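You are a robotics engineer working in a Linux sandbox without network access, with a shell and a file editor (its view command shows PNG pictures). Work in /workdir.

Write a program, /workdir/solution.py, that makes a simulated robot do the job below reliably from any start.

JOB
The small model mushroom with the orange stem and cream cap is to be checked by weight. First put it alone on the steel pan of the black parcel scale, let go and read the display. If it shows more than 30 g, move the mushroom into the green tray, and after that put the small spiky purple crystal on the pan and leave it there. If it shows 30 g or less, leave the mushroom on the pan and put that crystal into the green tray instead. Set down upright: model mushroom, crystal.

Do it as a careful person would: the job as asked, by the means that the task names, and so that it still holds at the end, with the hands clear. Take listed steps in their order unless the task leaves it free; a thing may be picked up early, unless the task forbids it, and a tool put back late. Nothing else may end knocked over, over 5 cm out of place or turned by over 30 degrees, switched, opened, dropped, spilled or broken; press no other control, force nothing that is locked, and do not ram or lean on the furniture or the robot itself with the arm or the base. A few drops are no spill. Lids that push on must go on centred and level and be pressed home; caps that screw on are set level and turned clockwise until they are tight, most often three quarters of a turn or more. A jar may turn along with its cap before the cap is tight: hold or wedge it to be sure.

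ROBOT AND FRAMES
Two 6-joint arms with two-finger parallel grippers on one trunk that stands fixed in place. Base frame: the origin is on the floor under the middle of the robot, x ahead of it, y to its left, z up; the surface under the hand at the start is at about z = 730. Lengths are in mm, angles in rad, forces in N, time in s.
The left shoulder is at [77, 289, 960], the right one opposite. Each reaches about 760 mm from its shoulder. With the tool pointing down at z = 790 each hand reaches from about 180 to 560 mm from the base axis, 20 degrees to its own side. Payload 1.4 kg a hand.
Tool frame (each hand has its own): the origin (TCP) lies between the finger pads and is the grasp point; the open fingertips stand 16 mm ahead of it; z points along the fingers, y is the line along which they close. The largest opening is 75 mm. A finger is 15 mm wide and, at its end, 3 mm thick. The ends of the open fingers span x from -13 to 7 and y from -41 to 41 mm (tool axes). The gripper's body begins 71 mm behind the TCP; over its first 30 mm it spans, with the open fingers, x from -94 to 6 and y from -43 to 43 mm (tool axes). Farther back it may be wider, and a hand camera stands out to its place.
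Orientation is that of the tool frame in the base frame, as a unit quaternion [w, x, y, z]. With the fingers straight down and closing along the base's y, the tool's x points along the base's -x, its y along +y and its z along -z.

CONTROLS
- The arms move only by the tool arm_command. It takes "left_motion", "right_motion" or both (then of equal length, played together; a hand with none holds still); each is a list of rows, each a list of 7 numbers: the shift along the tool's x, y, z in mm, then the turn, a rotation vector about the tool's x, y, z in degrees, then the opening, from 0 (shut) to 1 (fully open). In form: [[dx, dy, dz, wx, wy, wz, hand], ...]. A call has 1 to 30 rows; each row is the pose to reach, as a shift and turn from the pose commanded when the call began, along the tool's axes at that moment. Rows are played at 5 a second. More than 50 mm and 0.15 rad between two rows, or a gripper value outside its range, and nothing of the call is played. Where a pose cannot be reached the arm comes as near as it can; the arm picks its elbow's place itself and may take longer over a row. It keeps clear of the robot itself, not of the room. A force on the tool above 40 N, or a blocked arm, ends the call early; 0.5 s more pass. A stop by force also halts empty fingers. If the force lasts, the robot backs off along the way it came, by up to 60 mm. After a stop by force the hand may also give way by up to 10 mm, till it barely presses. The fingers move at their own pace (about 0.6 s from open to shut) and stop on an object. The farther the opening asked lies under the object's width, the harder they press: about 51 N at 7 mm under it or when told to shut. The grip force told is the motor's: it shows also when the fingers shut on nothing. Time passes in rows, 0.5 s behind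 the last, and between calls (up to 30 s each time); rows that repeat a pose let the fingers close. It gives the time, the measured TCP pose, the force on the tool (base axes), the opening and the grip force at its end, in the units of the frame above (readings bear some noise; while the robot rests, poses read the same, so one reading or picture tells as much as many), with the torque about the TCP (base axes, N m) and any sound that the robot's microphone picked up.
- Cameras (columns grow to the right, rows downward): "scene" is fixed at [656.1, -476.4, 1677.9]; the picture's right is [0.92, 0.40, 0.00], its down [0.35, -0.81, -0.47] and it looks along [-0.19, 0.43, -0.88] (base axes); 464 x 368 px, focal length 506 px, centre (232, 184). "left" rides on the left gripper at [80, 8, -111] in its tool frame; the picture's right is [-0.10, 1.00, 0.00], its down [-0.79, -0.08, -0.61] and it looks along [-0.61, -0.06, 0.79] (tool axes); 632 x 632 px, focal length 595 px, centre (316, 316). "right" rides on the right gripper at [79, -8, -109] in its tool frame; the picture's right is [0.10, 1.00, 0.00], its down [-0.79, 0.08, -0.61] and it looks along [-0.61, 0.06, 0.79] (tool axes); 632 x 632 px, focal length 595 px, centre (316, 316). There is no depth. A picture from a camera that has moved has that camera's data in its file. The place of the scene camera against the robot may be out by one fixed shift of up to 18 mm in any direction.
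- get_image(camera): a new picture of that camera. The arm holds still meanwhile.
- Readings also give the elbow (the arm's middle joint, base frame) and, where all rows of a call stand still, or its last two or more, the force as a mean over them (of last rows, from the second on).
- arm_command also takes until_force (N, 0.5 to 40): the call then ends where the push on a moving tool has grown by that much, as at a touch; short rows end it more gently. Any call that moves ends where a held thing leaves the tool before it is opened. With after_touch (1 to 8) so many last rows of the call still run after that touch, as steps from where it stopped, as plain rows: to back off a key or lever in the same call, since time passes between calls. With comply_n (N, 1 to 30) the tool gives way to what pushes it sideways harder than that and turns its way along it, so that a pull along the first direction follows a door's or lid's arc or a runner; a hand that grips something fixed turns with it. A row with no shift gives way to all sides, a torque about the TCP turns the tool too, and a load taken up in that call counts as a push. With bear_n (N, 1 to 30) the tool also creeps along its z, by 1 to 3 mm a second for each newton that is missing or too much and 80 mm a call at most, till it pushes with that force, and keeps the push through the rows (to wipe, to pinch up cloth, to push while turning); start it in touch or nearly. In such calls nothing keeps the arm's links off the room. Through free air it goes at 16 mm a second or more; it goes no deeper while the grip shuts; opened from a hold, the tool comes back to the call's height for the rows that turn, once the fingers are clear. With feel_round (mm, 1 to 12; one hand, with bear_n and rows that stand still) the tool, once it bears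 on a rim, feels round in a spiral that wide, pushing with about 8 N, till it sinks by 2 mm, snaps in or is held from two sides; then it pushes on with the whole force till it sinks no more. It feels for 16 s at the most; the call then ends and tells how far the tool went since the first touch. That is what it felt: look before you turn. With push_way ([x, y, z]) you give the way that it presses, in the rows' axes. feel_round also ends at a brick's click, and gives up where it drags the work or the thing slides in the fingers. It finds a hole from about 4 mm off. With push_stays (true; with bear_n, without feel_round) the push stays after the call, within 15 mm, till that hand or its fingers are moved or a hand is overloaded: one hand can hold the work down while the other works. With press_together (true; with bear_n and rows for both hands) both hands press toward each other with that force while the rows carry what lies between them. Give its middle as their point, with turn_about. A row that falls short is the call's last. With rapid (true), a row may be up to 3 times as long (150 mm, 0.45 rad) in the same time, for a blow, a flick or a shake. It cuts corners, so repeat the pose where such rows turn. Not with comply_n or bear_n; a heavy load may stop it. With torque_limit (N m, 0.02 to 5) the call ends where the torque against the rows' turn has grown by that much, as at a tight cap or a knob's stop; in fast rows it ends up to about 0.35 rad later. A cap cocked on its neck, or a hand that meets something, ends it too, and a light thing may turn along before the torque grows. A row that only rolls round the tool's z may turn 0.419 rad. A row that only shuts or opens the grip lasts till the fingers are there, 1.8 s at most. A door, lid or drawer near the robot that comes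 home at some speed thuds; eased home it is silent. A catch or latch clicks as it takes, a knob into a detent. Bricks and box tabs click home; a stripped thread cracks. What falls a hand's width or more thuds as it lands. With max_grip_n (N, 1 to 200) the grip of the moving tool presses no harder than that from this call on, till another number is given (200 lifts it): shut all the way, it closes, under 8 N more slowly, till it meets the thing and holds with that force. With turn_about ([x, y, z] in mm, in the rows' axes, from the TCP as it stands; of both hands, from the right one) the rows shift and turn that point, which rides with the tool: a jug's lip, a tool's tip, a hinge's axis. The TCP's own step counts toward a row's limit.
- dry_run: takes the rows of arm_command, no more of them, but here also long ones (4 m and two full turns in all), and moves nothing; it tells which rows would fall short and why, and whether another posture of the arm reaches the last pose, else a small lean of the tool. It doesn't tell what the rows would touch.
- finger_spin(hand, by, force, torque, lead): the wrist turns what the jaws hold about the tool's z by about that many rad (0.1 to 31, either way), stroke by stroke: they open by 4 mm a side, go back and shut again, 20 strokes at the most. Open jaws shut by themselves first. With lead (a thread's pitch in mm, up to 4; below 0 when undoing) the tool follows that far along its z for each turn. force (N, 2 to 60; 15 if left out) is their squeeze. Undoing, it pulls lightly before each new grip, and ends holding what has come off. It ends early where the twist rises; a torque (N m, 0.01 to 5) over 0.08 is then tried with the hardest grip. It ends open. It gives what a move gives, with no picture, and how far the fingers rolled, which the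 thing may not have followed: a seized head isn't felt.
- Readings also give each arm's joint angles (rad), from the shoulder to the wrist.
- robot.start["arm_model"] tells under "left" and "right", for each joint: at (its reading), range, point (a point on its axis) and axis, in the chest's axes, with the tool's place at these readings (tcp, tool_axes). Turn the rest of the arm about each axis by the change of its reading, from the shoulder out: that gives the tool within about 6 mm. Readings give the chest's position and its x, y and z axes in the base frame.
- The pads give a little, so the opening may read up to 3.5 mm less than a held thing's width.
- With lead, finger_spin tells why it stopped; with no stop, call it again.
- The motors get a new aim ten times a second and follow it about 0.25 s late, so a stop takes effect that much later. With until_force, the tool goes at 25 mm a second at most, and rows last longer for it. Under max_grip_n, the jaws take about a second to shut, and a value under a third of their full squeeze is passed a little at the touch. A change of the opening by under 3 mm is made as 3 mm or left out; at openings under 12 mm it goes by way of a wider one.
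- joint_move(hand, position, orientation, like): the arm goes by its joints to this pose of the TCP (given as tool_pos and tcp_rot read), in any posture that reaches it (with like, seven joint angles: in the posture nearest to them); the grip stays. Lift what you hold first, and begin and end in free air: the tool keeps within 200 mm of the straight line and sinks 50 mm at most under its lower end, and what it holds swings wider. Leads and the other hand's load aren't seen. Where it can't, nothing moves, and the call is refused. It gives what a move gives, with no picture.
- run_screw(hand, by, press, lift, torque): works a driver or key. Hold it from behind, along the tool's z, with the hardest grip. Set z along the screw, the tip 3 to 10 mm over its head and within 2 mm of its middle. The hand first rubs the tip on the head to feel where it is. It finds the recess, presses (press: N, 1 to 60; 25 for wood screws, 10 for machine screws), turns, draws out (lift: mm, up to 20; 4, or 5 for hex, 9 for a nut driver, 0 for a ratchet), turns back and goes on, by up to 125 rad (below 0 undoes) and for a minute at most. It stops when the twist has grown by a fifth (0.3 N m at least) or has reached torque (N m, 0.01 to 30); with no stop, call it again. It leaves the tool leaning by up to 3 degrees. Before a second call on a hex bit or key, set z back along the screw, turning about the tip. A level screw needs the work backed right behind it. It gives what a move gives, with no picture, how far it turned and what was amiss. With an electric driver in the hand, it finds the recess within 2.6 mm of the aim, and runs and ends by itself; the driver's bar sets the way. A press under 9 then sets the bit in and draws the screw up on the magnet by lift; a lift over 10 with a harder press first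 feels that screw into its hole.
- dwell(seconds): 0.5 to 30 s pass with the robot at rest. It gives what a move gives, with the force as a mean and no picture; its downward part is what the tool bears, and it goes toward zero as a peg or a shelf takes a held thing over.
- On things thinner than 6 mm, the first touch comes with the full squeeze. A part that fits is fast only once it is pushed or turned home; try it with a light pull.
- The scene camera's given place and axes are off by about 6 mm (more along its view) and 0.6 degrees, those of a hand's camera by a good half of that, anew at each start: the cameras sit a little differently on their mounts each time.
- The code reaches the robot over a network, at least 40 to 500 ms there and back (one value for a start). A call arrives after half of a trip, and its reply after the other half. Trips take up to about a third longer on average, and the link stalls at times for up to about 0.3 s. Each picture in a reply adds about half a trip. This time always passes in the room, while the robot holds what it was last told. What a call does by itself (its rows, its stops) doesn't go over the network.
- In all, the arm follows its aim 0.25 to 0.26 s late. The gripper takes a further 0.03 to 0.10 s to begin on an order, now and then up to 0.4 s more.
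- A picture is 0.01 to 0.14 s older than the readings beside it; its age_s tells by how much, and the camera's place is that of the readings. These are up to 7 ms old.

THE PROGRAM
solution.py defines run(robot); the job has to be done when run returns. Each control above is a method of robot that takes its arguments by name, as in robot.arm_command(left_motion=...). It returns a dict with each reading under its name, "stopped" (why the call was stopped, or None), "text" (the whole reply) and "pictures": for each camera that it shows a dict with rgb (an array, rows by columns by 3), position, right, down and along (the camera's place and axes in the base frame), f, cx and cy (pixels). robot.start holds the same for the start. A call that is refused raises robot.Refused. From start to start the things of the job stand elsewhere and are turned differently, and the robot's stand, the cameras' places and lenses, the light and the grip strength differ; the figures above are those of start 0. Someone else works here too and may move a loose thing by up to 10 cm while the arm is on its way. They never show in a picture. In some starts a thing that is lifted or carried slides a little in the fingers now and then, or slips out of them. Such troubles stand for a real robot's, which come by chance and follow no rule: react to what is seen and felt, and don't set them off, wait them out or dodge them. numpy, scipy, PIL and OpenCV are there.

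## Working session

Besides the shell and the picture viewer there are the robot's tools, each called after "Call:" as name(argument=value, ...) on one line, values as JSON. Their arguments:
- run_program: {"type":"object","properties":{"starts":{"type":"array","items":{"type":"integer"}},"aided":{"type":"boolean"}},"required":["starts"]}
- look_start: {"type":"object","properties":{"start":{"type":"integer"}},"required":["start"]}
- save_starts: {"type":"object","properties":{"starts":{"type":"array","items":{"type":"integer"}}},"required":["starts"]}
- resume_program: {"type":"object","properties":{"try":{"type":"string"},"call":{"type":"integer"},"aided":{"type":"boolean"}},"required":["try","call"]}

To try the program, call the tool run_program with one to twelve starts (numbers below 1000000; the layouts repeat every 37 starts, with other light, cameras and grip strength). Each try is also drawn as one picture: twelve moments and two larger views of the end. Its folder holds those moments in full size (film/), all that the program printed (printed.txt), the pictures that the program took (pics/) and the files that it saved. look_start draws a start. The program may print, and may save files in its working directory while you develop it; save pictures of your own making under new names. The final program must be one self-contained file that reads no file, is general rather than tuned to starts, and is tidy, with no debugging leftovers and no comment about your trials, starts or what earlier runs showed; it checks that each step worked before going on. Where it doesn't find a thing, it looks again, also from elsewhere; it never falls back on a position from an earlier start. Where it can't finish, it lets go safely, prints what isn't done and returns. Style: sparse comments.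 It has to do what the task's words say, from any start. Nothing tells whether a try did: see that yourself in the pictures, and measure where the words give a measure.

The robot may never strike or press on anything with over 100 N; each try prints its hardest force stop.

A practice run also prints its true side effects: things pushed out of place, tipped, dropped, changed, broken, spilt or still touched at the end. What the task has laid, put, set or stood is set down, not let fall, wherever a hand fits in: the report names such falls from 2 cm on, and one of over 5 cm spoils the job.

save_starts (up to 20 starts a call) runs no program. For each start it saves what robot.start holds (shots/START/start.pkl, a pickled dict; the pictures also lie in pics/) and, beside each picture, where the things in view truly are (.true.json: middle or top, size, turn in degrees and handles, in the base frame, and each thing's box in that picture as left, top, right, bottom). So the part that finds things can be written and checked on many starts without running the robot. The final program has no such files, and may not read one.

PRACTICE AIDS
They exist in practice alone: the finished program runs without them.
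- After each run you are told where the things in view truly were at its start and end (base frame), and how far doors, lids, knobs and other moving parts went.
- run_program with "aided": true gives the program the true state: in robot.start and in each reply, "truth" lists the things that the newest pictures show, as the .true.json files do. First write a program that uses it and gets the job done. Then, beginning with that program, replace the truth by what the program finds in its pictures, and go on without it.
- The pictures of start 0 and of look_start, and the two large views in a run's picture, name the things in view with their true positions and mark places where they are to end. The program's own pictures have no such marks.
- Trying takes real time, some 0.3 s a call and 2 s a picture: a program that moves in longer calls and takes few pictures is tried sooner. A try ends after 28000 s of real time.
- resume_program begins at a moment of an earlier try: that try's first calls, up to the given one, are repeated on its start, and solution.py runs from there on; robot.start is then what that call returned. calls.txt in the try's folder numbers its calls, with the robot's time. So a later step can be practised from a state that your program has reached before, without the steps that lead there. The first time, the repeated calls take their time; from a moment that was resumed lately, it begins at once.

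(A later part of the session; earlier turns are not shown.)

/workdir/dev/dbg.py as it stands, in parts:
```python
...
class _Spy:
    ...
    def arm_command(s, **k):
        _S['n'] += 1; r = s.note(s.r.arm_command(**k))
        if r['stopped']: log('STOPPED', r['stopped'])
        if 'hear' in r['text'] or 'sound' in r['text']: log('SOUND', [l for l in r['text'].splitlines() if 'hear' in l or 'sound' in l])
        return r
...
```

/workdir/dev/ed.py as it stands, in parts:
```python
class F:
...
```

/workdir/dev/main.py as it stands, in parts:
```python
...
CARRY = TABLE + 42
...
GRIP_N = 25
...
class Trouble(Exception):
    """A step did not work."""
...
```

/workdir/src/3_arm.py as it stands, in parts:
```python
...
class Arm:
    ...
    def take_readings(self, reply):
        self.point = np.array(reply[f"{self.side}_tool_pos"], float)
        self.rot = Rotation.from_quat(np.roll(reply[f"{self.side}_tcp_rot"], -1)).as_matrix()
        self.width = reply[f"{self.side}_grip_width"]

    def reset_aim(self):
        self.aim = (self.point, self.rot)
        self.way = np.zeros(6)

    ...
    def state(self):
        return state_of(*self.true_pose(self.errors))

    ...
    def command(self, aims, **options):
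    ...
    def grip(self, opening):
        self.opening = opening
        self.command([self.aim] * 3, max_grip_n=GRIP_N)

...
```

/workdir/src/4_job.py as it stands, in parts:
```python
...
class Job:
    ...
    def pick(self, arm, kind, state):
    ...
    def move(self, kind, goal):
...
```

```bash
cd /workdir && grep -rh "out of reach" runs/*/printed.txt runs/*/log.txt 2>/dev/null | cut -c1-300 | sort | uniq -c | sort -rn | head -12; grep -B6 -A6 "fell short" runs/041_start227/log.txt | cut -c1-170
cat > solution.py <<'EOF'
def show(r):
    print(r["stopped"], r["left_tool_pos"], r["left_tcp_rot"], [l for l in r["text"].splitlines() if "reach" in l])

def run(robot):
    still = [[0, 0, 0, 0, 0, 0, 1]] * 2
    show(robot.arm_command(left_motion=still))
    up = [[0, 0, -40 * i, 0, 0, 0, 1] for i in range(1, 13)]
    show(robot.arm_command(left_motion=up + up[::-1][1:] + still))
    show(robot.arm_command(left_motion=still))
    show(robot.arm_command(left_motion=up))
    show(robot.arm_command(left_motion=still))
    show(robot.arm_command(left_motion=still))
    show(robot.arm_command(left_motion=[[0, 0, 25, 0, 0, 0, 1], [0, 0, 50, 0, 0, 0, 1]]))
EOF
```

```text
      3 None ['stopped', 'text', 'time_s', 'left_tool_pos', 'left_tcp_rot', 'left_wrist_force', 'left_ft_torque', 'left_grip_width', 'left_grasp_force', 'left_joint angles', 'left_elbow', 'left hand out of reach, approached as far as the arm can', 'right_tool_pos', 'right_tcp_rot', 'right_wrist_force', 'rig
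      1 left hand out of reach, approached as far as the arm can: row 7 (row 7: the arm would meet the robot's body; short by 5.0 mm and 0.017 rad)
      1 left hand out of reach, approached as far as the arm can: row 1 (row 1: the arm would meet the robot's body; short by 30.0 mm and 0.07 rad)
      1 left hand out of reach, approached as far as the arm can: row 1 (row 1: the arm would meet the robot's body; short by 29.0 mm and 0.087 rad)
      1 left hand out of reach, approached as far as the arm can: row 1 (row 1: the arm can't take that pose from this posture; short by 0.0 mm and 0.052 rad)
 37.2 #26 locate ok
 37.2 #26 cheapest_move 10.9 ('right', array([ 563.3, -229.9,  761.3,  -67.3,    0. ,   50. ]), array([466.8,  94.2, 779.3,   6.5,   0. ,  50. ]))
 37.2 #26 route [ 339.3 -386.1 1009.6  -35.9   -0.    17.5] [ 470.3 -238.8  948.3  -33.7    0.    46.8] cost [0.  0.2 1.1]
 41.7 #27 follow r to [ 531.1 -152.8  817.3  -67.3    0.    50. ] err [-0.3 -2.3  1.2 -0.  -0.5  0.3] lead [ 0.   2.7 -3.4] w 75.0
 41.7 #28 measure mushroom (array([ 512. , -247.2,  737. ]), array([0., 0.])) exp [ 564.2 -232.   730. ] true None
 41.7 #28 pick TROUBLE the mushroom is not where it was
 44.0 #29 follow TROUBLE the right arm stopped: it fell short
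 44.0 #29 route [ 503.6 -177.2  892.5  -50.     0.1   48.6] [ 413.7 -363.7 1081.1   -8.2    0.    34. ] cost [29.7  0.5  0. ]
 48.3 #30 follow r to [ 272.3 -497.7 1010.   -43.     0.    20.1] err [-0.1  1.9 -2.9  0.3 -0.3 -0.1] lead [-2.2 -1.7 -0.5] w 75.0
 48.3 #31 survey [451.1  94.5   0. ] [654.9 109.4   2. ] []
 48.3 #31 candidates mushroom [array([ 473.8, -261.5,  730. ])]
 48.3 #31 candidates crystal [array([420.1, -31.8, 730. ])]
 48.3 #31 candidates mushroom [array([ 473.8, -261.5,  730. ])]
```

Call:
resume_program(try="041_start248", call=1)

```text
start 248: the program ran to its end; ended at 12 s after 7 calls; force stops 0; side effects: none; picture: runs/043_start248/film.png
truly, at the start (base frame, mm): model mushroom middle [653.0, -229.0, 761.0], turned -95.0 degrees; parcel scale pan top [518.0, 140.0, 748.0], turned -90.0 degrees; finished parts tray middle [681.0, 166.0, 740.0], turned 88.0 degrees; model crystal middle [530.0, 10.0, 751.0], turned 107.0 degrees; parcel scale tare button middle [414.0, 85.0, 749.0], slid to -0.0 (shut 0.0, open 2.0); parcel scale middle [500.0, 140.0, 739.0], turned -90.0 degrees; ring diorama middle [500.0, -315.0, 829.0], turned -142.0 degrees; model cat middle [419.0, -218.0, 750.0], turned -126.0 degrees; model penguin middle [435.0, -100.0, 747.0], turned -144.0 degrees; model frog middle [500.0, -110.0, 745.0], turned -142.0 degrees; model turtle middle [436.0, -158.0, 738.0], turned -121.0 degrees
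truly, at the end (base frame, mm): model mushroom middle [653.0, -229.0, 761.0], turned -95.0 degrees; parcel scale pan top [518.0, 140.0, 748.0], turned -90.0 degrees; finished parts tray middle [681.0, 166.0, 740.0], turned 88.0 degrees; model crystal middle [530.0, 10.0, 751.0], turned 107.0 degrees; ring diorama middle [500.0, -315.0, 829.0], turned -142.0 degrees; model cat middle [419.0, -218.0, 750.0], turned -126.0 degrees; model turtle middle [436.0, -158.0, 738.0], turned -121.0 degrees
truly, parts that move: parcel scale tare button slides from 0 (shut) to 2 (open) mm: -0 at the start, -0 to -0 on the way, -0 at the end
None [271.4, 499.6, 1007.9] [0.159, -0.361, 0.917, 0.063] []
None [246.4, 474.1, 1113.7] [0.162, -0.361, 0.916, 0.064] ['left hand out of reach, approached as far as the arm can: row 3 (row 3: joint 4 at its end (1 is at the shoulder); short by 6.0 mm and 0.0 rad)']
None [246.4, 474.1, 1113.7] [0.162, -0.361, 0.916, 0.064] []
None [246.2, 473.7, 1114.5] [0.163, -0.361, 0.916, 0.063] ['left hand out of reach, approached as far as the arm can: row 1 (row 1: joint 4 at its end (1 is at the shoulder); short by 39.0 mm and 0.0 rad)']
None [246.2, 473.7, 1114.5] [0.163, -0.361, 0.916, 0.063] []
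None [246.2, 473.7, 1114.5] [0.163, -0.361, 0.916, 0.063] []
None [258.3, 485.4, 1070.9] [0.164, -0.36, 0.916, 0.065] []
```

```bash
cd /workdir && grep -E "follow l" runs/041_start248/log.txt | tail -22 | cut -c1-150
cat > solution.py <<'EOF'
def show(r):
    print(r["time_s"], r["stopped"], r["left_tool_pos"], r["left_tcp_rot"], r["left_grip_width"], [l for l in r["text"].splitlines() if "reach" in l])
    return r

def run(robot):
    r = show(robot.arm_command(left_motion=[[0, 0, 0, 0, 0, 0, 56.9 / 75]] * 3, max_grip_n=25))
    try:
        r = show(robot.joint_move(hand="left", position=list(r["left_tool_pos"]), orientation=list(r["left_tcp_rot"]), like=list(r["left_joint angles"])))
    except robot.Refused as e:
        print("refused", e)
    show(robot.arm_command(left_motion=[[0, 0, -14 * i, 0, 0, 0, 56.9 / 75] for i in range(1, 6)]))
EOF
```

```text
192.9 #110 follow l to [ 272.2  497.7 1010.    43.     0.    20.1] err [-12.    4.7  -8.1   0.2  -0.1  -0.1] lead [12.9 -4.1  8.2] w 74.9
197.6 #112 follow l to [575.7 197.  919.8 -11.9   0.   25.8] err [-10.6   4.9  -6.5   0.3  -0.    0.2] lead [10.2 -6.5  3.3] w 74.9
202.9 #114 follow l to [ 272.2  497.7 1010.    43.     0.    20.1] err [-9.5  5.6 -5.6  0.4  0.   0.5] lead [10.1 -5.  11.2] w 74.9
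208.6 #116 follow l to [508.7  21.5 802.2 -31.8   0.   25. ] err [-9.9  5.7 -6.1  0.2 -0.2  0.5] lead [ 8.6 -7.2  3.1] w 74.9
210.8 #118 follow l to [507.6  24.4 802.4 -31.8   0.   25. ] err [-3.6 -0.6 -1.8 -0.5 -0.1 -0.2] lead [10.5 -3.8  3.8] w 54.2
211.9 #119 follow l to [507.6  24.4 802.4 -31.8   0.   25. ] err [-0.4  1.4 -0.4  0.6  0.4 -0.2] lead [11.2 -3.6  4. ] w 54.2
212.9 #120 follow l to [507.6  24.4 802.4 -31.8   0.   25. ] err [-0.7  0.2 -0.1  0.   0.3 -0.1] lead [11.6 -3.7  3.9] w 54.2
215.2 #122 follow l to [529.2  13.8 758.2 -31.8   0.   25. ] err [ 3.  -3.7 -0.1 -0.1  0.1  2.6] lead [14.  -4.6  4.1] w 54.2
217.0 #124 follow l to [529.9  13.8 752.2 -31.8   0.   25. ] err [12.3 -7.2  4.2  0.1 -0.3  3.8] lead [11.2 -3.2  3.1] w 54.2
218.3 #125 follow l to [529.9  13.8 752.2 -31.8   0.   25. ] err [-0.6 -1.4 -0.4 -0.3  0.3  0.1] lead [ 8.4 -4.1  2.8] w 54.2
224.2 #130 follow l to [529.   13.4 778.  -32.1   0.1  25.1] err [ 2.  -1.6 12.6 -0.1  0.1  1.6] lead [11.9 -6.7 15.3] w 32.5
225.5 #131 follow l to [529.   13.4 778.  -32.1   0.1  25.1] err [ 2.4  0.1 14.9  0.1  0.1  1.1] lead [10.9 -5.7  3.9] w 32.5
226.7 #132 follow l to [529.   13.4 778.  -32.1   0.1  25.1] err [12.9 -8.8  6.5 -0.1 -0.   4. ] lead [ 9.4 -5.8  1.1] w 32.5
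228.0 #133 follow l to [529.   13.4 778.  -32.1   0.1  25.1] err [10.5 -7.3  2.7  0.  -0.   3.3] lead [ 7.4 -4.1  1.1] w 32.5
229.3 #134 follow l to [529.   13.4 778.  -32.1   0.1  25.1] err [ 0.  -0.7 -1.4 -0.1  0.   0.4] lead [ 6.6 -2.3  2.2] w 32.5
232.9 #136 follow l to [513.2 141.5 795.5 -19.1   0.1  25.7] err [-13.4   4.3 -13.4  -0.1  -0.3  -0.7] lead [13.8 -3.2 15.1] w 32.5
234.8 #138 follow l to [514.7 140.7 794.1 -19.1   1.1  25.4] err [ -9.6   4.3 -10.    0.1  -0.2  -0.2] lead [ 9.5 -4.2  4.1] w 32.5
236.1 #139 follow l to [514.7 140.7 794.1 -19.1   1.1  25.4] err [-3.3  1.8 -1.8 -0.1 -0.2 -0.3] lead [11.  -5.4  5.3] w 32.5
237.2 #140 follow l to [514.7 140.7 794.1 -19.1   1.1  25.4] err [-1.3  0.7 -1.1 -0.   0.1 -0.1] lead [11.8 -6.   6.1] w 32.5
239.5 #143 follow l to [515.8 140.4 778.3 -19.1   0.3  25.3] err [12.1 -3.6  4.6 -0.   0.1  2.8] lead [12.4 -4.4  4.4] w 32.5
254.6 #155 follow l to [491.5 149.8 818.6 -19.    0.5  29.9] err [-10.9   4.  -10.6  -0.1  -0.   -0.4] lead [ 8.4 -4.2 10.6] w 53.5
259.4 #157 follow l to [ 272.2  497.7 1010.    43.     0.    20.1] err [ -9.4   4.7 -12.1  -0.2  -0.1  -0.7] lead [10.1 -4.1  9.9] w 74.5
```

Call:
resume_program(try="041_start248", call=106)

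```text
start 248: the program ran to its end; ended at 188 s after 3 calls; force stops 0; side effects: none; picture: runs/044_start248/film.png
truly, at the start (base frame, mm): model mushroom middle [653.0, -229.0, 761.0], turned -95.0 degrees; parcel scale pan top [518.0, 140.0, 748.0], turned -90.0 degrees; finished parts tray middle [681.0, 166.0, 740.0], turned 88.0 degrees; model crystal middle [530.0, 10.0, 751.0], turned 107.0 degrees; parcel scale tare button middle [414.0, 85.0, 749.0], slid to -0.0 (shut 0.0, open 2.0); parcel scale middle [500.0, 140.0, 739.0], turned -90.0 degrees; ring diorama middle [500.0, -315.0, 829.0], turned -142.0 degrees; model cat middle [419.0, -218.0, 750.0], turned -126.0 degrees; model penguin middle [435.0, -100.0, 747.0], turned -144.0 degrees; model frog middle [500.0, -110.0, 745.0], turned -142.0 degrees; model turtle middle [436.0, -158.0, 738.0], turned -121.0 degrees
truly, at the end (base frame, mm): model mushroom middle [684.0, 166.0, 765.0], turned -7.0 degrees; parcel scale pan top [518.0, 140.0, 748.0], turned -90.0 degrees; finished parts tray middle [681.0, 166.0, 740.0], turned 88.0 degrees; model crystal middle [530.0, 10.0, 751.0], turned 107.0 degrees; parcel scale middle [500.0, 140.0, 739.0], turned -90.0 degrees; parcel scale tare button middle [414.0, 85.0, 749.0], slid to -0.0 (shut 0.0, open 2.0); jointed lizard middle [794.0, -68.0, 741.0], turned -152.0 degrees; model frog middle [890.0, 30.0, 757.0], turned -137.0 degrees; first jointed lizard first link middle [756.0, -92.0, 738.0], turned to 14.0 degrees (shut -30.0, open 30.0); first jointed lizard second link middle [738.0, -114.0, 738.0], turned to 18.0 degrees (shut -30.0, open 30.0); model frog middle [500.0, -110.0, 745.0], turned -142.0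 degrees; first jointed lizard third link middle [724.0, -141.0, 737.0], turned to 7.9 degrees (shut -30.0, open 30.0); model penguin middle [435.0, -100.0, 747.0], turned -144.0 degrees; ring diorama middle [500.0, -315.0, 829.0], turned -142.0 degrees; first jointed lizard fourth link middle [709.0, -166.0, 736.0], turned to -16.9 degrees (shut -30.0, open 30.0); first jointed lizard fifth link middle [687.0, -185.0, 736.0], turned to -23.1 degrees (shut -30.0, open 30.0)
truly, parts that move: parcel scale tare button slides from 0 (shut) to 2 (open) mm: -0 at the start, -0 to -0 on the way, -0 at the end; first jointed lizard first link turns from -30 (shut) to 30 (open) degrees: 14 at the start, 14 to 14 on the way, 14 at the end; first jointed lizard second link turns from -30 (shut) to 30 (open) degrees: 18 at the start, 18 to 18 on the way, 18 at the end; first jointed lizard third link turns from -30 (shut) to 30 (open) degrees: 7.9 at the start, 7.9 to 7.9 on the way, 7.9 at the end; first jointed lizard fourth link turns from -30 (shut) to 30 (open) degrees: -16.9 at the start, -16.9 to -16.9 on the way, -16.9 at the end; first jointed lizard fifth link turns from -30 (shut) to 30 (open) degrees: -23.1 at the start, -23.1 to -23.1 on the way, -23.1 at the end; second jointed lizard first link turns from -30 (shut) to 30 (open) degrees: 14 at the start, 14 to 14 on the way, 14 at the end
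185.0 None [679.5, 165.3, 774.4] [0.372, 0.092, 0.923, -0.041] 57.0 ["left hand out of reach, approached as far as the arm can: row 1 (row 1: the arm can't take that pose from this posture; short by 0.0 mm and 0.052 rad)"]
186.0 None [679.5, 165.3, 774.4] [0.372, 0.092, 0.923, -0.041] 57.0 []
188.0 None [629.2, 174.9, 815.6] [0.364, 0.093, 0.926, -0.04] 57.0 []
```

```bash
cd /workdir && cp -r src dev/src_v5 && python3 - <<'EOF'
import sys
sys.path.insert(0,'dev')
from ed import F
with F('src/3_arm.py') as f:
    f.r('''                self.reset_aim()
                raise Trouble(f"the {self.side} arm stopped: {reply['stopped'] or 'it fell short'}")
''','''                self.halt(reply)
                raise Trouble(f"the {self.side} arm stopped: {reply['stopped'] or 'it fell short'}")

    def halt(self, reply):
        """Makes the measured pose the commanded one, which a call that ends early leaves unknown."""
        position, orientation, like = (np.ravel(reply[f"{self.side}_{name}"]).tolist()
                                       for name in ("tool_pos", "tcp_rot", "joint angles"))
        self.reset_aim()
        with suppress(self.robot.Refused):
            reply = self.robot.joint_move(hand=self.side, position=position, orientation=orientation, like=like)
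            self.take_readings(reply)
''')
    f.r('''        self.opening = opening
        self.command([self.aim] * 3, max_grip_n=GRIP_N)

    def close(self):
        # A thing that settles between the closing fingers can end the call early.
        try:
            self.grip(0)
        except Trouble:
            self.grip(0)

    def still_holds(self):
        self.close()
''','''        self.opening = opening
        try:
            self.command([self.aim] * 3, max_grip_n=GRIP_N)
        except Trouble:
            # A thing that settles between the fingers can end the call early.
            self.command([self.aim] * 3, max_grip_n=GRIP_N)

    def still_holds(self):
        self.grip(0)
''')
with F('src/4_job.py') as f:
    f.r('''        arm.close()
''','''        arm.grip(0)
''')
    f.r('''        if arm.load is None:
            arm.failed_grips.append(move.pick)
''','''        clear = CARRY + kind.height
        if arm.load is None:
            arm.failed_grips.append(move.pick)
            clear = move.pick[2] + kind.rise - 15
''')
    f.r('''        if arm.state[2] < CARRY + kind.height:
''','''        if arm.state[2] < clear:
''')
EOF
grep -n "close()" src/*.py dev/build.py dev/*.py | head; grep -n "close" dev/build.py | head; grep -h "arm stopped" runs/03[0-9]*/log.txt runs/04*/log.txt | sed 's/^ *[0-9.]* #[0-9]* //' | cut -c1-150 | sort | uniq -c | sort -rn | head; grep -l "arm stopped" runs/03[0-9]*/log.txt runs/04*/log.txt
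cat > solution.py <<'EOF'
def show(r):
    print(r["time_s"], r["stopped"], r["left_tool_pos"], r["left_tcp_rot"], r["left_grip_width"], [l for l in r["text"].splitlines() if "reach" in l])
    return r

def run(robot):
    r = show(robot.arm_command(left_motion=[[0, 0, 0, 0, 0, 0, 56.9 / 75]] * 3, max_grip_n=25))
    show(robot.arm_command(left_motion=[[0, 0, -14 * i, 0, 0, 0, 56.9 / 75] for i in range(1, 6)]))
EOF
```

```text
dev/dbg.py:70:    log('cpu', time.process_time() - t0); _F.close()
dev/main.py:971:        self.close()
dev/main.py:1463:        arm.close()
dev/solution_dbg_041.py:971:        self.close()
dev/solution_dbg_041.py:1463:        arm.close()
dev/solution_dbg_041.py:1700:    log('cpu', time.process_time() - t0); _F.close()
      1 place TROUBLE the left arm stopped: stopped in row 1 (left hand): the held thing left the tool; the commanded pose is now the measured one
      1 place TROUBLE the left arm stopped: it fell short
      1 pick TROUBLE the right arm stopped: stopped in row 3 (right hand): the held thing left the tool; the commanded pose is now the measured one
      1 nudge TROUBLE the left arm stopped: stopped in row 1 (left hand): the held thing left the tool; the commanded pose is now the measured one
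      1 grip TROUBLE the left arm stopped: stopped in row 1 (left hand): the held thing left the tool; the commanded pose is now the measured one
      1 grip TROUBLE the left arm stopped: it fell short
      1 follow TROUBLE the right arm stopped: stopped in row 3 (right hand): the held thing left the tool; the commanded pose is now the measured one
      1 follow TROUBLE the right arm stopped: it fell short
runs/038_start154/log.txt
runs/038_start346/log.txt
runs/041_start227/log.txt
runs/041_start248/log.txt
```

Call:
resume_program(try="041_start248", call=106)

```text
start 248: the program ran to its end; ended at 187 s after 2 calls; force stops 0; side effects: none; picture: runs/045_start248/film.png
truly, at the start (base frame, mm): model mushroom middle [653.0, -229.0, 761.0], turned -95.0 degrees; parcel scale pan top [518.0, 140.0, 748.0], turned -90.0 degrees; finished parts tray middle [681.0, 166.0, 740.0], turned 88.0 degrees; model crystal middle [530.0, 10.0, 751.0], turned 107.0 degrees; parcel scale tare button middle [414.0, 85.0, 749.0], slid to -0.0 (shut 0.0, open 2.0); parcel scale middle [500.0, 140.0, 739.0], turned -90.0 degrees; ring diorama middle [500.0, -315.0, 829.0], turned -142.0 degrees; model cat middle [419.0, -218.0, 750.0], turned -126.0 degrees; model penguin middle [435.0, -100.0, 747.0], turned -144.0 degrees; model frog middle [500.0, -110.0, 745.0], turned -142.0 degrees; model turtle middle [436.0, -158.0, 738.0], turned -121.0 degrees
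truly, at the end (base frame, mm): model mushroom middle [684.0, 166.0, 765.0], turned -7.0 degrees; parcel scale pan top [518.0, 140.0, 748.0], turned -90.0 degrees; finished parts tray middle [681.0, 166.0, 740.0], turned 88.0 degrees; model crystal middle [530.0, 10.0, 751.0], turned 107.0 degrees; parcel scale middle [500.0, 140.0, 739.0], turned -90.0 degrees; parcel scale tare button middle [414.0, 85.0, 749.0], slid to -0.0 (shut 0.0, open 2.0); jointed lizard middle [794.0, -68.0, 741.0], turned -152.0 degrees; first jointed lizard first link middle [756.0, -92.0, 738.0], turned to 14.0 degrees (shut -30.0, open 30.0); model frog middle [890.0, 30.0, 757.0], turned -137.0 degrees; model frog middle [500.0, -110.0, 745.0], turned -142.0 degrees; first jointed lizard second link middle [738.0, -114.0, 738.0], turned to 18.0 degrees (shut -30.0, open 30.0); model penguin middle [435.0, -100.0, 747.0], turned -144.0 degrees; first jointed lizard third link middle [724.0, -141.0, 737.0], turned to 7.9 degrees (shut -30.0, open 30.0); ring diorama middle [500.0, -315.0, 829.0], turned -142.0 degrees; first jointed lizard fourth link middle [709.0, -166.0, 736.0], turned to -16.9 degrees (shut -30.0, open 30.0); first jointed lizard fifth link middle [687.0, -185.0, 736.0], turned to -23.1 degrees (shut -30.0, open 30.0)
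truly, parts that move: parcel scale tare button slides from 0 (shut) to 2 (open) mm: -0 at the start, -0 to -0 on the way, -0 at the end; first jointed lizard first link turns from -30 (shut) to 30 (open) degrees: 14 at the start, 14 to 14 on the way, 14 at the end; first jointed lizard second link turns from -30 (shut) to 30 (open) degrees: 18 at the start, 18 to 18 on the way, 18 at the end; first jointed lizard third link turns from -30 (shut) to 30 (open) degrees: 7.9 at the start, 7.9 to 7.9 on the way, 7.9 at the end; first jointed lizard fourth link turns from -30 (shut) to 30 (open) degrees: -16.9 at the start, -16.9 to -16.9 on the way, -16.9 at the end; first jointed lizard fifth link turns from -30 (shut) to 30 (open) degrees: -23.1 at the start, -23.1 to -23.1 on the way, -23.1 at the end; second jointed lizard first link turns from -30 (shut) to 30 (open) degrees: 14 at the start, 14 to 14 on the way, 14 at the end
185.0 None [679.5, 165.3, 774.4] [0.372, 0.092, 0.923, -0.041] 57.0 ["left hand out of reach, approached as far as the arm can: row 1 (row 1: the arm can't take that pose from this posture; short by 0.0 mm and 0.052 rad)"]
186.8 None [618.9, 180.0, 807.9] [0.364, 0.091, 0.926, -0.04] 57.0 []
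```

```bash
cd /workdir && python3 - <<'EOF'
import sys
sys.path.insert(0,'dev')
from ed import F
with F('src/3_arm.py') as f:
    f.r('''            if reply["stopped"] or "out of reach" in reply["text"] or norm(self.aim[0] - self.point) > 45:
                self.halt(reply)
                raise Trouble(f"the {self.side} arm stopped: {reply['stopped'] or 'it fell short'}")
''','''            if reply["stopped"]:
                self.reset_aim()
                raise Trouble(f"the {self.side} arm stopped: {reply['stopped']}")
            if "out of reach" in reply["text"] or norm(self.aim[0] - self.point) > 45:
                self.halt(reply)
                raise Trouble(f"the {self.side} arm fell short")
''')
    f.r('''which a call that ends early leaves unknown''','''which a row that falls short leaves unknown''')
EOF
python3 dev/build.py dbg && awk 'length>120' src/*.py | head; python3 -m pyflakes dev/main.py 2>&1 | head
```

```text
python3.13: No module named pyflakes
```

Call:
run_program(starts=[248,227,371,376,383,390,394,396])

```text
start 248: the program ran to its end; ended at 229 s after 142 calls; force stops 0; side effects: none; picture: runs/046_start248/film.png
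truly, at the start (base frame, mm): model mushroom middle [653.0, -229.0, 761.0], turned -95.0 degrees; parcel scale pan top [518.0, 140.0, 748.0], turned -90.0 degrees; finished parts tray middle [681.0, 166.0, 740.0], turned 88.0 degrees; model crystal middle [530.0, 10.0, 751.0], turned 107.0 degrees; parcel scale tare button middle [414.0, 85.0, 749.0], slid to -0.0 (shut 0.0, open 2.0); parcel scale middle [500.0, 140.0, 739.0], turned -90.0 degrees; ring diorama middle [500.0, -315.0, 829.0], turned -142.0 degrees; model cat middle [419.0, -218.0, 750.0], turned -126.0 degrees; model penguin middle [435.0, -100.0, 747.0], turned -144.0 degrees; model frog middle [500.0, -110.0, 745.0], turned -142.0 degrees; model turtle middle [436.0, -158.0, 738.0], turned -121.0 degrees
truly, at the end (base frame, mm): model mushroom middle [687.0, 168.0, 765.0], turned 9.0 degrees; parcel scale pan top [518.0, 140.0, 748.0], turned -90.0 degrees; finished parts tray middle [681.0, 166.0, 740.0], turned 88.0 degrees; model crystal middle [522.0, 136.0, 769.0], turned 120.0 degrees; ring diorama middle [500.0, -315.0, 829.0], turned -142.0 degrees; model cat middle [419.0, -218.0, 750.0], turned -126.0 degrees
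truly, parts that move: parcel scale tare button slides from 0 (shut) to 2 (open) mm: -0 at the start, -0 to -0 on the way, -0 at the end; first jointed lizard sixth link turns from -30 (shut) to 30 (open) degrees: -14 at the start, -14.2 to -14 on the way, -14.2 at the end; first jointed lizard fifth link turns from -30 (shut) to 30 (open) degrees: -22 at the start, -22.6 to -22 on the way, -22.6 at the end; first jointed lizard fourth link turns from -30 (shut) to 30 (open) degrees: -16 at the start, -16.4 to -16 on the way, -16.4 at the end; first jointed lizard third link turns from -30 (shut) to 30 (open) degrees: 8 at the start, 8 to 8 on the way, 8 at the end; first jointed lizard second link turns from -30 (shut) to 30 (open) degrees: 18 at the start, 18 to 18 on the way, 18 at the end; second jointed lizard fifth link turns from -30 (shut) to 30 (open) degrees: -22 at the start, -22 to -22 on the way, -22 at the end; second jointed lizard fourth link turns from -30 (shut) to 30 (open) degrees: -16 at the start, -16 to -16 on the way, -16 at the end
The display shows 55 g.
Done.

start 227: the program ran to its end; ended at 191 s after 145 calls; force stops 0; side effects: none; picture: runs/046_start227/film.png
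truly, at the start (base frame, mm): model mushroom middle [563.0, -235.0, 761.0], turned -171.0 degrees; parcel scale pan top [468.0, 90.0, 748.0], turned -90.0 degrees; finished parts tray middle [655.0, 105.0, 740.0], turned 112.0 degrees; model crystal middle [416.0, -32.0, 751.0], turned 120.0 degrees; parcel scale tare button middle [364.0, 35.0, 749.0], slid to -0.0 (shut 0.0, open 2.0); parcel scale middle [450.0, 90.0, 739.0], turned -90.0 degrees; ring diorama middle [450.0, -365.0, 829.0], turned -142.0 degrees; model cat middle [370.0, -268.0, 750.0], turned -126.0 degrees; model penguin middle [385.0, -150.0, 747.0], turned -144.0 degrees; model turtle middle [386.0, -208.0, 738.0], turned -121.0 degrees; model frog middle [450.0, -160.0, 745.0], turned -142.0 degrees
truly, at the end (base frame, mm): model mushroom middle [659.0, 102.0, 765.0], turned -128.0 degrees; parcel scale pan top [468.0, 90.0, 748.0], turned -90.0 degrees; finished parts tray middle [655.0, 105.0, 740.0], turned 112.0 degrees; model crystal middle [466.0, 93.0, 769.0], turned 139.0 degrees; ring diorama middle [450.0, -365.0, 829.0], turned -142.0 degrees; model cat middle [370.0, -268.0, 750.0], turned -126.0 degrees; model turtle middle [386.0, -208.0, 738.0], turned -121.0 degrees
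truly, parts that move: parcel scale tare button slides from 0 (shut) to 2 (open) mm: -0 at the start, -0 to -0 on the way, -0 at the end; first jointed lizard sixth link turns from -30 (shut) to 30 (open) degrees: -14 at the start, -14 to -14 on the way, -14 at the end; first jointed lizard fifth link turns from -30 (shut) to 30 (open) degrees: -22 at the start, -22 to -22 on the way, -22 at the end; first jointed lizard fourth link turns from -30 (shut) to 30 (open) degrees: -16 at the start, -16 to -16 on the way, -16 at the end; first jointed lizard third link turns from -30 (shut) to 30 (open) degrees: 8 at the start, 8 to 8 on the way, 8 at the end; first jointed lizard second link turns from -30 (shut) to 30 (open) degrees: 18 at the start, 18 to 18 on the way, 18 at the end; second jointed lizard sixth link turns from -30 (shut) to 30 (open) degrees: -14 at the start, -14 to -14 on the way, -14 at the end; first jointed lizard first link turns from -30 (shut) to 30 (open) degrees: 14 at the start, 14 to 14 on the way, 14 at the end
Trying again: the mushroom is not where it was.
The display shows 55 g.
Done.

start 371: the program ran to its end; ended at 246 s after 146 calls; force stops 0; side effects: none; picture: runs/046_start371/film.png
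truly, at the start (base frame, mm): model mushroom middle [552.0, -199.0, 761.0], turned 63.0 degrees; parcel scale pan top [468.0, 90.0, 748.0], turned -90.0 degrees; finished parts tray middle [663.0, 55.0, 740.0], turned -13.0 degrees; model crystal middle [552.0, -130.0, 751.0], turned 59.0 degrees; parcel scale tare button middle [364.0, 35.0, 749.0], slid to -0.0 (shut 0.0, open 2.0); parcel scale middle [450.0, 90.0, 739.0], turned -90.0 degrees; ring diorama middle [450.0, -365.0, 829.0], turned -142.0 degrees; model penguin middle [385.0, -150.0, 747.0], turned -144.0 degrees; model cat middle [369.0, -268.0, 750.0], turned -126.0 degrees; model frog middle [450.0, -160.0, 745.0], turned -142.0 degrees; model turtle middle [386.0, -208.0, 738.0], turned -121.0 degrees
truly, at the end (base frame, mm): model mushroom middle [650.0, 55.0, 765.0], turned -175.0 degrees; parcel scale pan top [468.0, 90.0, 748.0], turned -90.0 degrees; finished parts tray middle [663.0, 55.0, 740.0], turned -13.0 degrees; model crystal middle [469.0, 90.0, 769.0], turned 83.0 degrees; ring diorama middle [450.0, -365.0, 829.0], turned -142.0 degrees; model cat middle [369.0, -268.0, 750.0], turned -126.0 degrees; model turtle middle [386.0, -208.0, 738.0], turned -121.0 degrees; model penguin middle [385.0, -150.0, 747.0], turned -144.0 degrees
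truly, parts that move: parcel scale tare button slides from 0 (shut) to 2 (open) mm: -0 at the start, -0 to -0 on the way, -0 at the end; first jointed lizard sixth link turns from -30 (shut) to 30 (open) degrees: -14 at the start, -14 to -14 on the way, -14 at the end; first jointed lizard fifth link turns from -30 (shut) to 30 (open) degrees: -22 at the start, -22 to -22 on the way, -22 at the end; first jointed lizard fourth link turns from -30 (shut) to 30 (open) degrees: -16 at the start, -16 to -16 on the way, -16 at the end; first jointed lizard third link turns from -30 (shut) to 30 (open) degrees: 8 at the start, 8 to 8 on the way, 8 at the end; first jointed lizard second link turns from -30 (shut) to 30 (open) degrees: 18 at the start, 18 to 18 on the way, 18 at the end; second jointed lizard sixth link turns from -30 (shut) to 30 (open) degrees: -14 at the start, -14 to -14 on the way, -14 at the end; first jointed lizard first link turns from -30 (shut) to 30 (open) degrees: 14 at the start, 14 to 14 on the way, 14 at the end
The display shows 55 g.
Trying again: the mushroom is not where it was.
Done.

start 376: the program ran to its end; ended at 199 s after 145 calls; force stops 0; side effects: none; picture: runs/046_start376/film.png
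truly, at the start (base frame, mm): model mushroom middle [566.0, -159.0, 761.0], turned 62.0 degrees; parcel scale pan top [468.0, 140.0, 748.0], turned -90.0 degrees; finished parts tray middle [702.0, 152.0, 740.0], turned 68.0 degrees; model crystal middle [446.0, -36.0, 751.0], turned -18.0 degrees; parcel scale tare button middle [364.0, 85.0, 749.0], slid to -0.0 (shut 0.0, open 2.0); parcel scale middle [450.0, 140.0, 739.0], turned -90.0 degrees; ring diorama middle [450.0, -315.0, 829.0], turned -142.0 degrees; model penguin middle [385.0, -100.0, 747.0], turned -144.0 degrees; model cat middle [370.0, -218.0, 750.0], turned -126.0 degrees; model frog middle [450.0, -110.0, 745.0], turned -142.0 degrees; model turtle middle [386.0, -158.0, 738.0], turned -121.0 degrees
truly, at the end (base frame, mm): model mushroom middle [705.0, 152.0, 765.0], turned 139.0 degrees; parcel scale pan top [468.0, 140.0, 748.0], turned -90.0 degrees; finished parts tray middle [702.0, 152.0, 740.0], turned 68.0 degrees; model crystal middle [462.0, 145.0, 769.0], turned -2.0 degrees; ring diorama middle [450.0, -315.0, 829.0], turned -142.0 degrees; model cat middle [370.0, -218.0, 750.0], turned -126.0 degrees; model turtle middle [386.0, -158.0, 738.0], turned -121.0 degrees
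truly, parts that move: parcel scale tare button slides from 0 (shut) to 2 (open) mm: -0 at the start, -0 to -0 on the way, -0 at the end; first jointed lizard sixth link turns from -30 (shut) to 30 (open) degrees: -14 at the start, -14 to -14 on the way, -14 at the end; first jointed lizard fifth link turns from -30 (shut) to 30 (open) degrees: -22 at the start, -22 to -22 on the way, -22 at the end; first jointed lizard fourth link turns from -30 (shut) to 30 (open) degrees: -16 at the start, -16 to -16 on the way, -16 at the end; second jointed lizard sixth link turns from -30 (shut) to 30 (open) degrees: -14 at the start, -14 to -14 on the way, -14 at the end; first jointed lizard third link turns from -30 (shut) to 30 (open) degrees: 8 at the start, 8 to 8 on the way, 8 at the end; first jointed lizard second link turns from -30 (shut) to 30 (open) degrees: 18 at the start, 18 to 18 on the way, 18 at the end; second jointed lizard fifth link turns from -30 (shut) to 30 (open) degrees: -22 at the start, -22 to -22 on the way, -22 at the end
The display shows 55 g.
Done.

start 383: the program ran to its end; ended at 185 s after 138 calls; force stops 0; side effects: none; picture: runs/046_start383/film.png
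truly, at the start (base frame, mm): model mushroom middle [528.0, -161.0, 761.0], turned -50.0 degrees; parcel scale pan top [418.0, 90.0, 748.0], turned -90.0 degrees; finished parts tray middle [577.0, 82.0, 740.0], turned -92.0 degrees; model crystal middle [418.0, -46.0, 751.0], turned -49.0 degrees; parcel scale tare button middle [314.0, 35.0, 749.0], slid to -0.0 (shut 0.0, open 2.0); ring diorama middle [400.0, -365.0, 829.0], turned -142.0 degrees; parcel scale middle [400.0, 90.0, 739.0], turned -90.0 degrees; model penguin middle [335.0, -150.0, 747.0], turned -144.0 degrees; model frog middle [400.0, -160.0, 745.0], turned -142.0 degrees; model turtle middle [336.0, -208.0, 738.0], turned -121.0 degrees; first jointed lizard sixth link middle [560.0, -248.0, 735.0], turned to -14.0 degrees (shut -30.0, open 30.0); second jointed lizard sixth link middle [595.0, -280.0, 735.0], turned to -14.0 degrees (shut -30.0, open 30.0); second jointed lizard fifth link middle [622.0, -279.0, 735.0], turned to -22.0 degrees (shut -30.0, open 30.0); first jointed lizard fifth link middle [587.0, -236.0, 736.0], turned to -22.0 degrees (shut -30.0, open 30.0); ring diorama middle [720.0, -380.0, 829.0], turned -145.0 degrees
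truly, at the end (base frame, mm): model mushroom middle [580.0, 84.0, 765.0], turned 6.0 degrees; parcel scale pan top [418.0, 90.0, 748.0], turned -90.0 degrees; finished parts tray middle [577.0, 82.0, 740.0], turned -92.0 degrees; model crystal middle [416.0, 93.0, 769.0], turned -34.0 degrees; ring diorama middle [400.0, -365.0, 829.0], turned -142.0 degrees; model turtle middle [336.0, -208.0, 738.0], turned -121.0 degrees
truly, parts that move: parcel scale tare button slides from 0 (shut) to 2 (open) mm: -0 at the start, -0 to -0 on the way, -0 at the end; first jointed lizard sixth link turns from -30 (shut) to 30 (open) degrees: -14 at the start, -14 to -14 on the way, -14 at the end; second jointed lizard sixth link turns from -30 (shut) to 30 (open) degrees: -14 at the start, -14 to -14 on the way, -14 at the end; second jointed lizard fifth link turns from -30 (shut) to 30 (open) degrees: -22 at the start, -22 to -22 on the way, -22 at the end; first jointed lizard fifth link turns from -30 (shut) to 30 (open) degrees: -22 at the start, -22 to -22 on the way, -22 at the end; first jointed lizard fourth link turns from -30 (shut) to 30 (open) degrees: -16 at the start, -16 to -16 on the way, -16 at the end; first jointed lizard third link turns from -30 (shut) to 30 (open) degrees: 8 at the start, 8 to 8 on the way, 8 at the end; first jointed lizard second link turns from -30 (shut) to 30 (open) degrees: 18 at the start, 18 to 18 on the way, 18 at the end
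Trying again: the mushroom is not where it was.
The display shows 55 g.
Done.

start 390: the program ran to its end; ended at 182 s after 142 calls; force stops 0; side effects: none; picture: runs/046_start390/film.png
truly, at the start (base frame, mm): model mushroom middle [607.0, -135.0, 761.0], turned 14.0 degrees; parcel scale pan top [468.0, 140.0, 748.0], turned -90.0 degrees; finished parts tray middle [702.0, 200.0, 740.0], turned -7.0 degrees; model crystal middle [589.0, -28.0, 751.0], turned 104.0 degrees; parcel scale tare button middle [364.0, 85.0, 749.0], slid to -0.0 (shut 0.0, open 2.0); ring diorama middle [450.0, -315.0, 829.0], turned -142.0 degrees; parcel scale middle [450.0, 140.0, 739.0], turned -90.0 degrees; model cat middle [369.0, -218.0, 750.0], turned -126.0 degrees; model turtle middle [386.0, -158.0, 738.0], turned -121.0 degrees; model penguin middle [385.0, -100.0, 747.0], turned -144.0 degrees; model frog middle [450.0, -110.0, 745.0], turned -142.0 degrees
truly, at the end (base frame, mm): model mushroom middle [689.0, 201.0, 765.0], turned 87.0 degrees; parcel scale pan top [468.0, 140.0, 748.0], turned -90.0 degrees; finished parts tray middle [702.0, 200.0, 740.0], turned -7.0 degrees; model crystal middle [469.0, 141.0, 769.0], turned 102.0 degrees; ring diorama middle [450.0, -315.0, 829.0], turned -142.0 degrees; model cat middle [369.0, -218.0, 750.0], turned -126.0 degrees
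truly, parts that move: parcel scale tare button slides from 0 (shut) to 2 (open) mm: -0 at the start, -0 to -0 on the way, -0 at the end; first jointed lizard sixth link turns from -30 (shut) to 30 (open) degrees: -14 at the start, -14 to -14 on the way, -14 at the end; first jointed lizard fifth link turns from -30 (shut) to 30 (open) degrees: -22 at the start, -22 to -22 on the way, -22 at the end; first jointed lizard fourth link turns from -30 (shut) to 30 (open) degrees: -16 at the start, -16 to -16 on the way, -16 at the end; first jointed lizard third link turns from -30 (shut) to 30 (open) degrees: 8 at the start, 8 to 8 on the way, 8 at the end; first jointed lizard second link turns from -30 (shut) to 30 (open) degrees: 18 at the start, 18 to 18 on the way, 18 at the end; first jointed lizard first link turns from -30 (shut) to 30 (open) degrees: 14 at the start, 14 to 14 on the way, 14 at the end; second jointed lizard sixth link turns from -30 (shut) to 30 (open) degrees: -14 at the start, -14 to -14 on the way, -14 at the end
The display shows 55 g.
Done.

start 394: the program ran to its end; ended at 197 s after 134 calls; force stops 0; side effects: none; picture: runs/046_start394/film.png
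truly, at the start (base frame, mm): model mushroom middle [524.0, -195.0, 761.0], turned 145.0 degrees; parcel scale pan top [418.0, 90.0, 748.0], turned -90.0 degrees; finished parts tray middle [629.0, 124.0, 740.0], turned 131.0 degrees; model crystal middle [419.0, -52.0, 751.0], turned -38.0 degrees; parcel scale tare button middle [314.0, 35.0, 749.0], slid to -0.0 (shut 0.0, open 2.0); ring diorama middle [400.0, -365.0, 829.0], turned -142.0 degrees; parcel scale middle [400.0, 90.0, 739.0], turned -90.0 degrees; model cat middle [320.0, -268.0, 750.0], turned -126.0 degrees; model penguin middle [335.0, -150.0, 747.0], turned -144.0 degrees; model turtle middle [336.0, -208.0, 738.0], turned -121.0 degrees; model frog middle [400.0, -160.0, 745.0], turned -142.0 degrees; first jointed lizard sixth link middle [560.0, -248.0, 735.0], turned to -14.0 degrees (shut -30.0, open 30.0); second jointed lizard sixth link middle [595.0, -280.0, 735.0], turned to -14.0 degrees (shut -30.0, open 30.0)
truly, at the end (base frame, mm): model mushroom middle [628.0, 119.0, 765.0], turned -137.0 degrees; parcel scale pan top [418.0, 90.0, 748.0], turned -90.0 degrees; finished parts tray middle [629.0, 124.0, 740.0], turned 131.0 degrees; model crystal middle [405.0, 88.0, 769.0], turned -22.0 degrees; ring diorama middle [400.0, -365.0, 829.0], turned -142.0 degrees; model cat middle [320.0, -268.0, 750.0], turned -126.0 degrees; model turtle middle [336.0, -208.0, 738.0], turned -121.0 degrees; model penguin middle [335.0, -150.0, 747.0], turned -144.0 degrees
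truly, parts that move: parcel scale tare button slides from 0 (shut) to 2 (open) mm: -0 at the start, -0 to -0 on the way, -0 at the end; first jointed lizard sixth link turns from -30 (shut) to 30 (open) degrees: -14 at the start, -14 to -14 on the way, -14 at the end; second jointed lizard sixth link turns from -30 (shut) to 30 (open) degrees: -14 at the start, -14 to -14 on the way, -14 at the end; first jointed lizard fifth link turns from -30 (shut) to 30 (open) degrees: -22 at the start, -22 to -22 on the way, -22 at the end; first jointed lizard fourth link turns from -30 (shut) to 30 (open) degrees: -16 at the start, -16 to -16 on the way, -16 at the end; first jointed lizard third link turns from -30 (shut) to 30 (open) degrees: 8 at the start, 8 to 8 on the way, 8 at the end; first jointed lizard second link turns from -30 (shut) to 30 (open) degrees: 18 at the start, 18 to 18 on the way, 18 at the end; second jointed lizard fifth link turns from -30 (shut) to 30 (open) degrees: -22 at the start, -22 to -22 on the way, -22 at the end
The display shows 55 g.
Done.

start 396: the program ran to its end; ended at 236 s after 152 calls; force stops 0; side effects: none; picture: runs/046_start396/film.png
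truly, at the start (base frame, mm): model mushroom middle [653.0, -229.0, 761.0], turned -95.0 degrees; parcel scale pan top [518.0, 140.0, 748.0], turned -90.0 degrees; finished parts tray middle [681.0, 166.0, 740.0], turned 88.0 degrees; model crystal middle [530.0, 10.0, 751.0], turned 107.0 degrees; parcel scale tare button middle [414.0, 85.0, 749.0], slid to -0.0 (shut 0.0, open 2.0); parcel scale middle [500.0, 140.0, 739.0], turned -90.0 degrees; ring diorama middle [500.0, -315.0, 829.0], turned -142.0 degrees; model penguin middle [435.0, -100.0, 747.0], turned -144.0 degrees; model cat middle [420.0, -218.0, 750.0], turned -126.0 degrees; model frog middle [500.0, -110.0, 745.0], turned -142.0 degrees; model turtle middle [436.0, -158.0, 738.0], turned -121.0 degrees
truly, at the end (base frame, mm): model mushroom middle [683.0, 167.0, 765.0], turned 12.0 degrees; parcel scale pan top [518.0, 140.0, 748.0], turned -90.0 degrees; finished parts tray middle [681.0, 166.0, 740.0], turned 88.0 degrees; model crystal middle [519.0, 141.0, 769.0], turned 120.0 degrees; ring diorama middle [500.0, -315.0, 829.0], turned -142.0 degrees; model cat middle [420.0, -218.0, 750.0], turned -126.0 degrees
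truly, parts that move: parcel scale tare button slides from 0 (shut) to 2 (open) mm: -0 at the start, -0 to -0 on the way, -0 at the end; first jointed lizard sixth link turns from -30 (shut) to 30 (open) degrees: -14 at the start, -14.4 to -14 on the way, -14.4 at the end; first jointed lizard fifth link turns from -30 (shut) to 30 (open) degrees: -22 at the start, -24 to -22 on the way, -24 at the end; first jointed lizard fourth link turns from -30 (shut) to 30 (open) degrees: -16 at the start, -17.8 to -16 on the way, -17.8 at the end; first jointed lizard third link turns from -30 (shut) to 30 (open) degrees: 8 at the start, 7.5 to 8 on the way, 7.5 at the end; first jointed lizard second link turns from -30 (shut) to 30 (open) degrees: 18 at the start, 18 to 18 on the way, 18 at the end; second jointed lizard sixth link turns from -30 (shut) to 30 (open) degrees: -14 at the start, -14 to -14 on the way, -14 at the end; second jointed lizard fifth link turns from -30 (shut) to 30 (open) degrees: -22 at the start, -22 to -22 on the way, -22 at the end
Trying again: the mushroom is not where it was.
The display shows 55 g.
Done.
```

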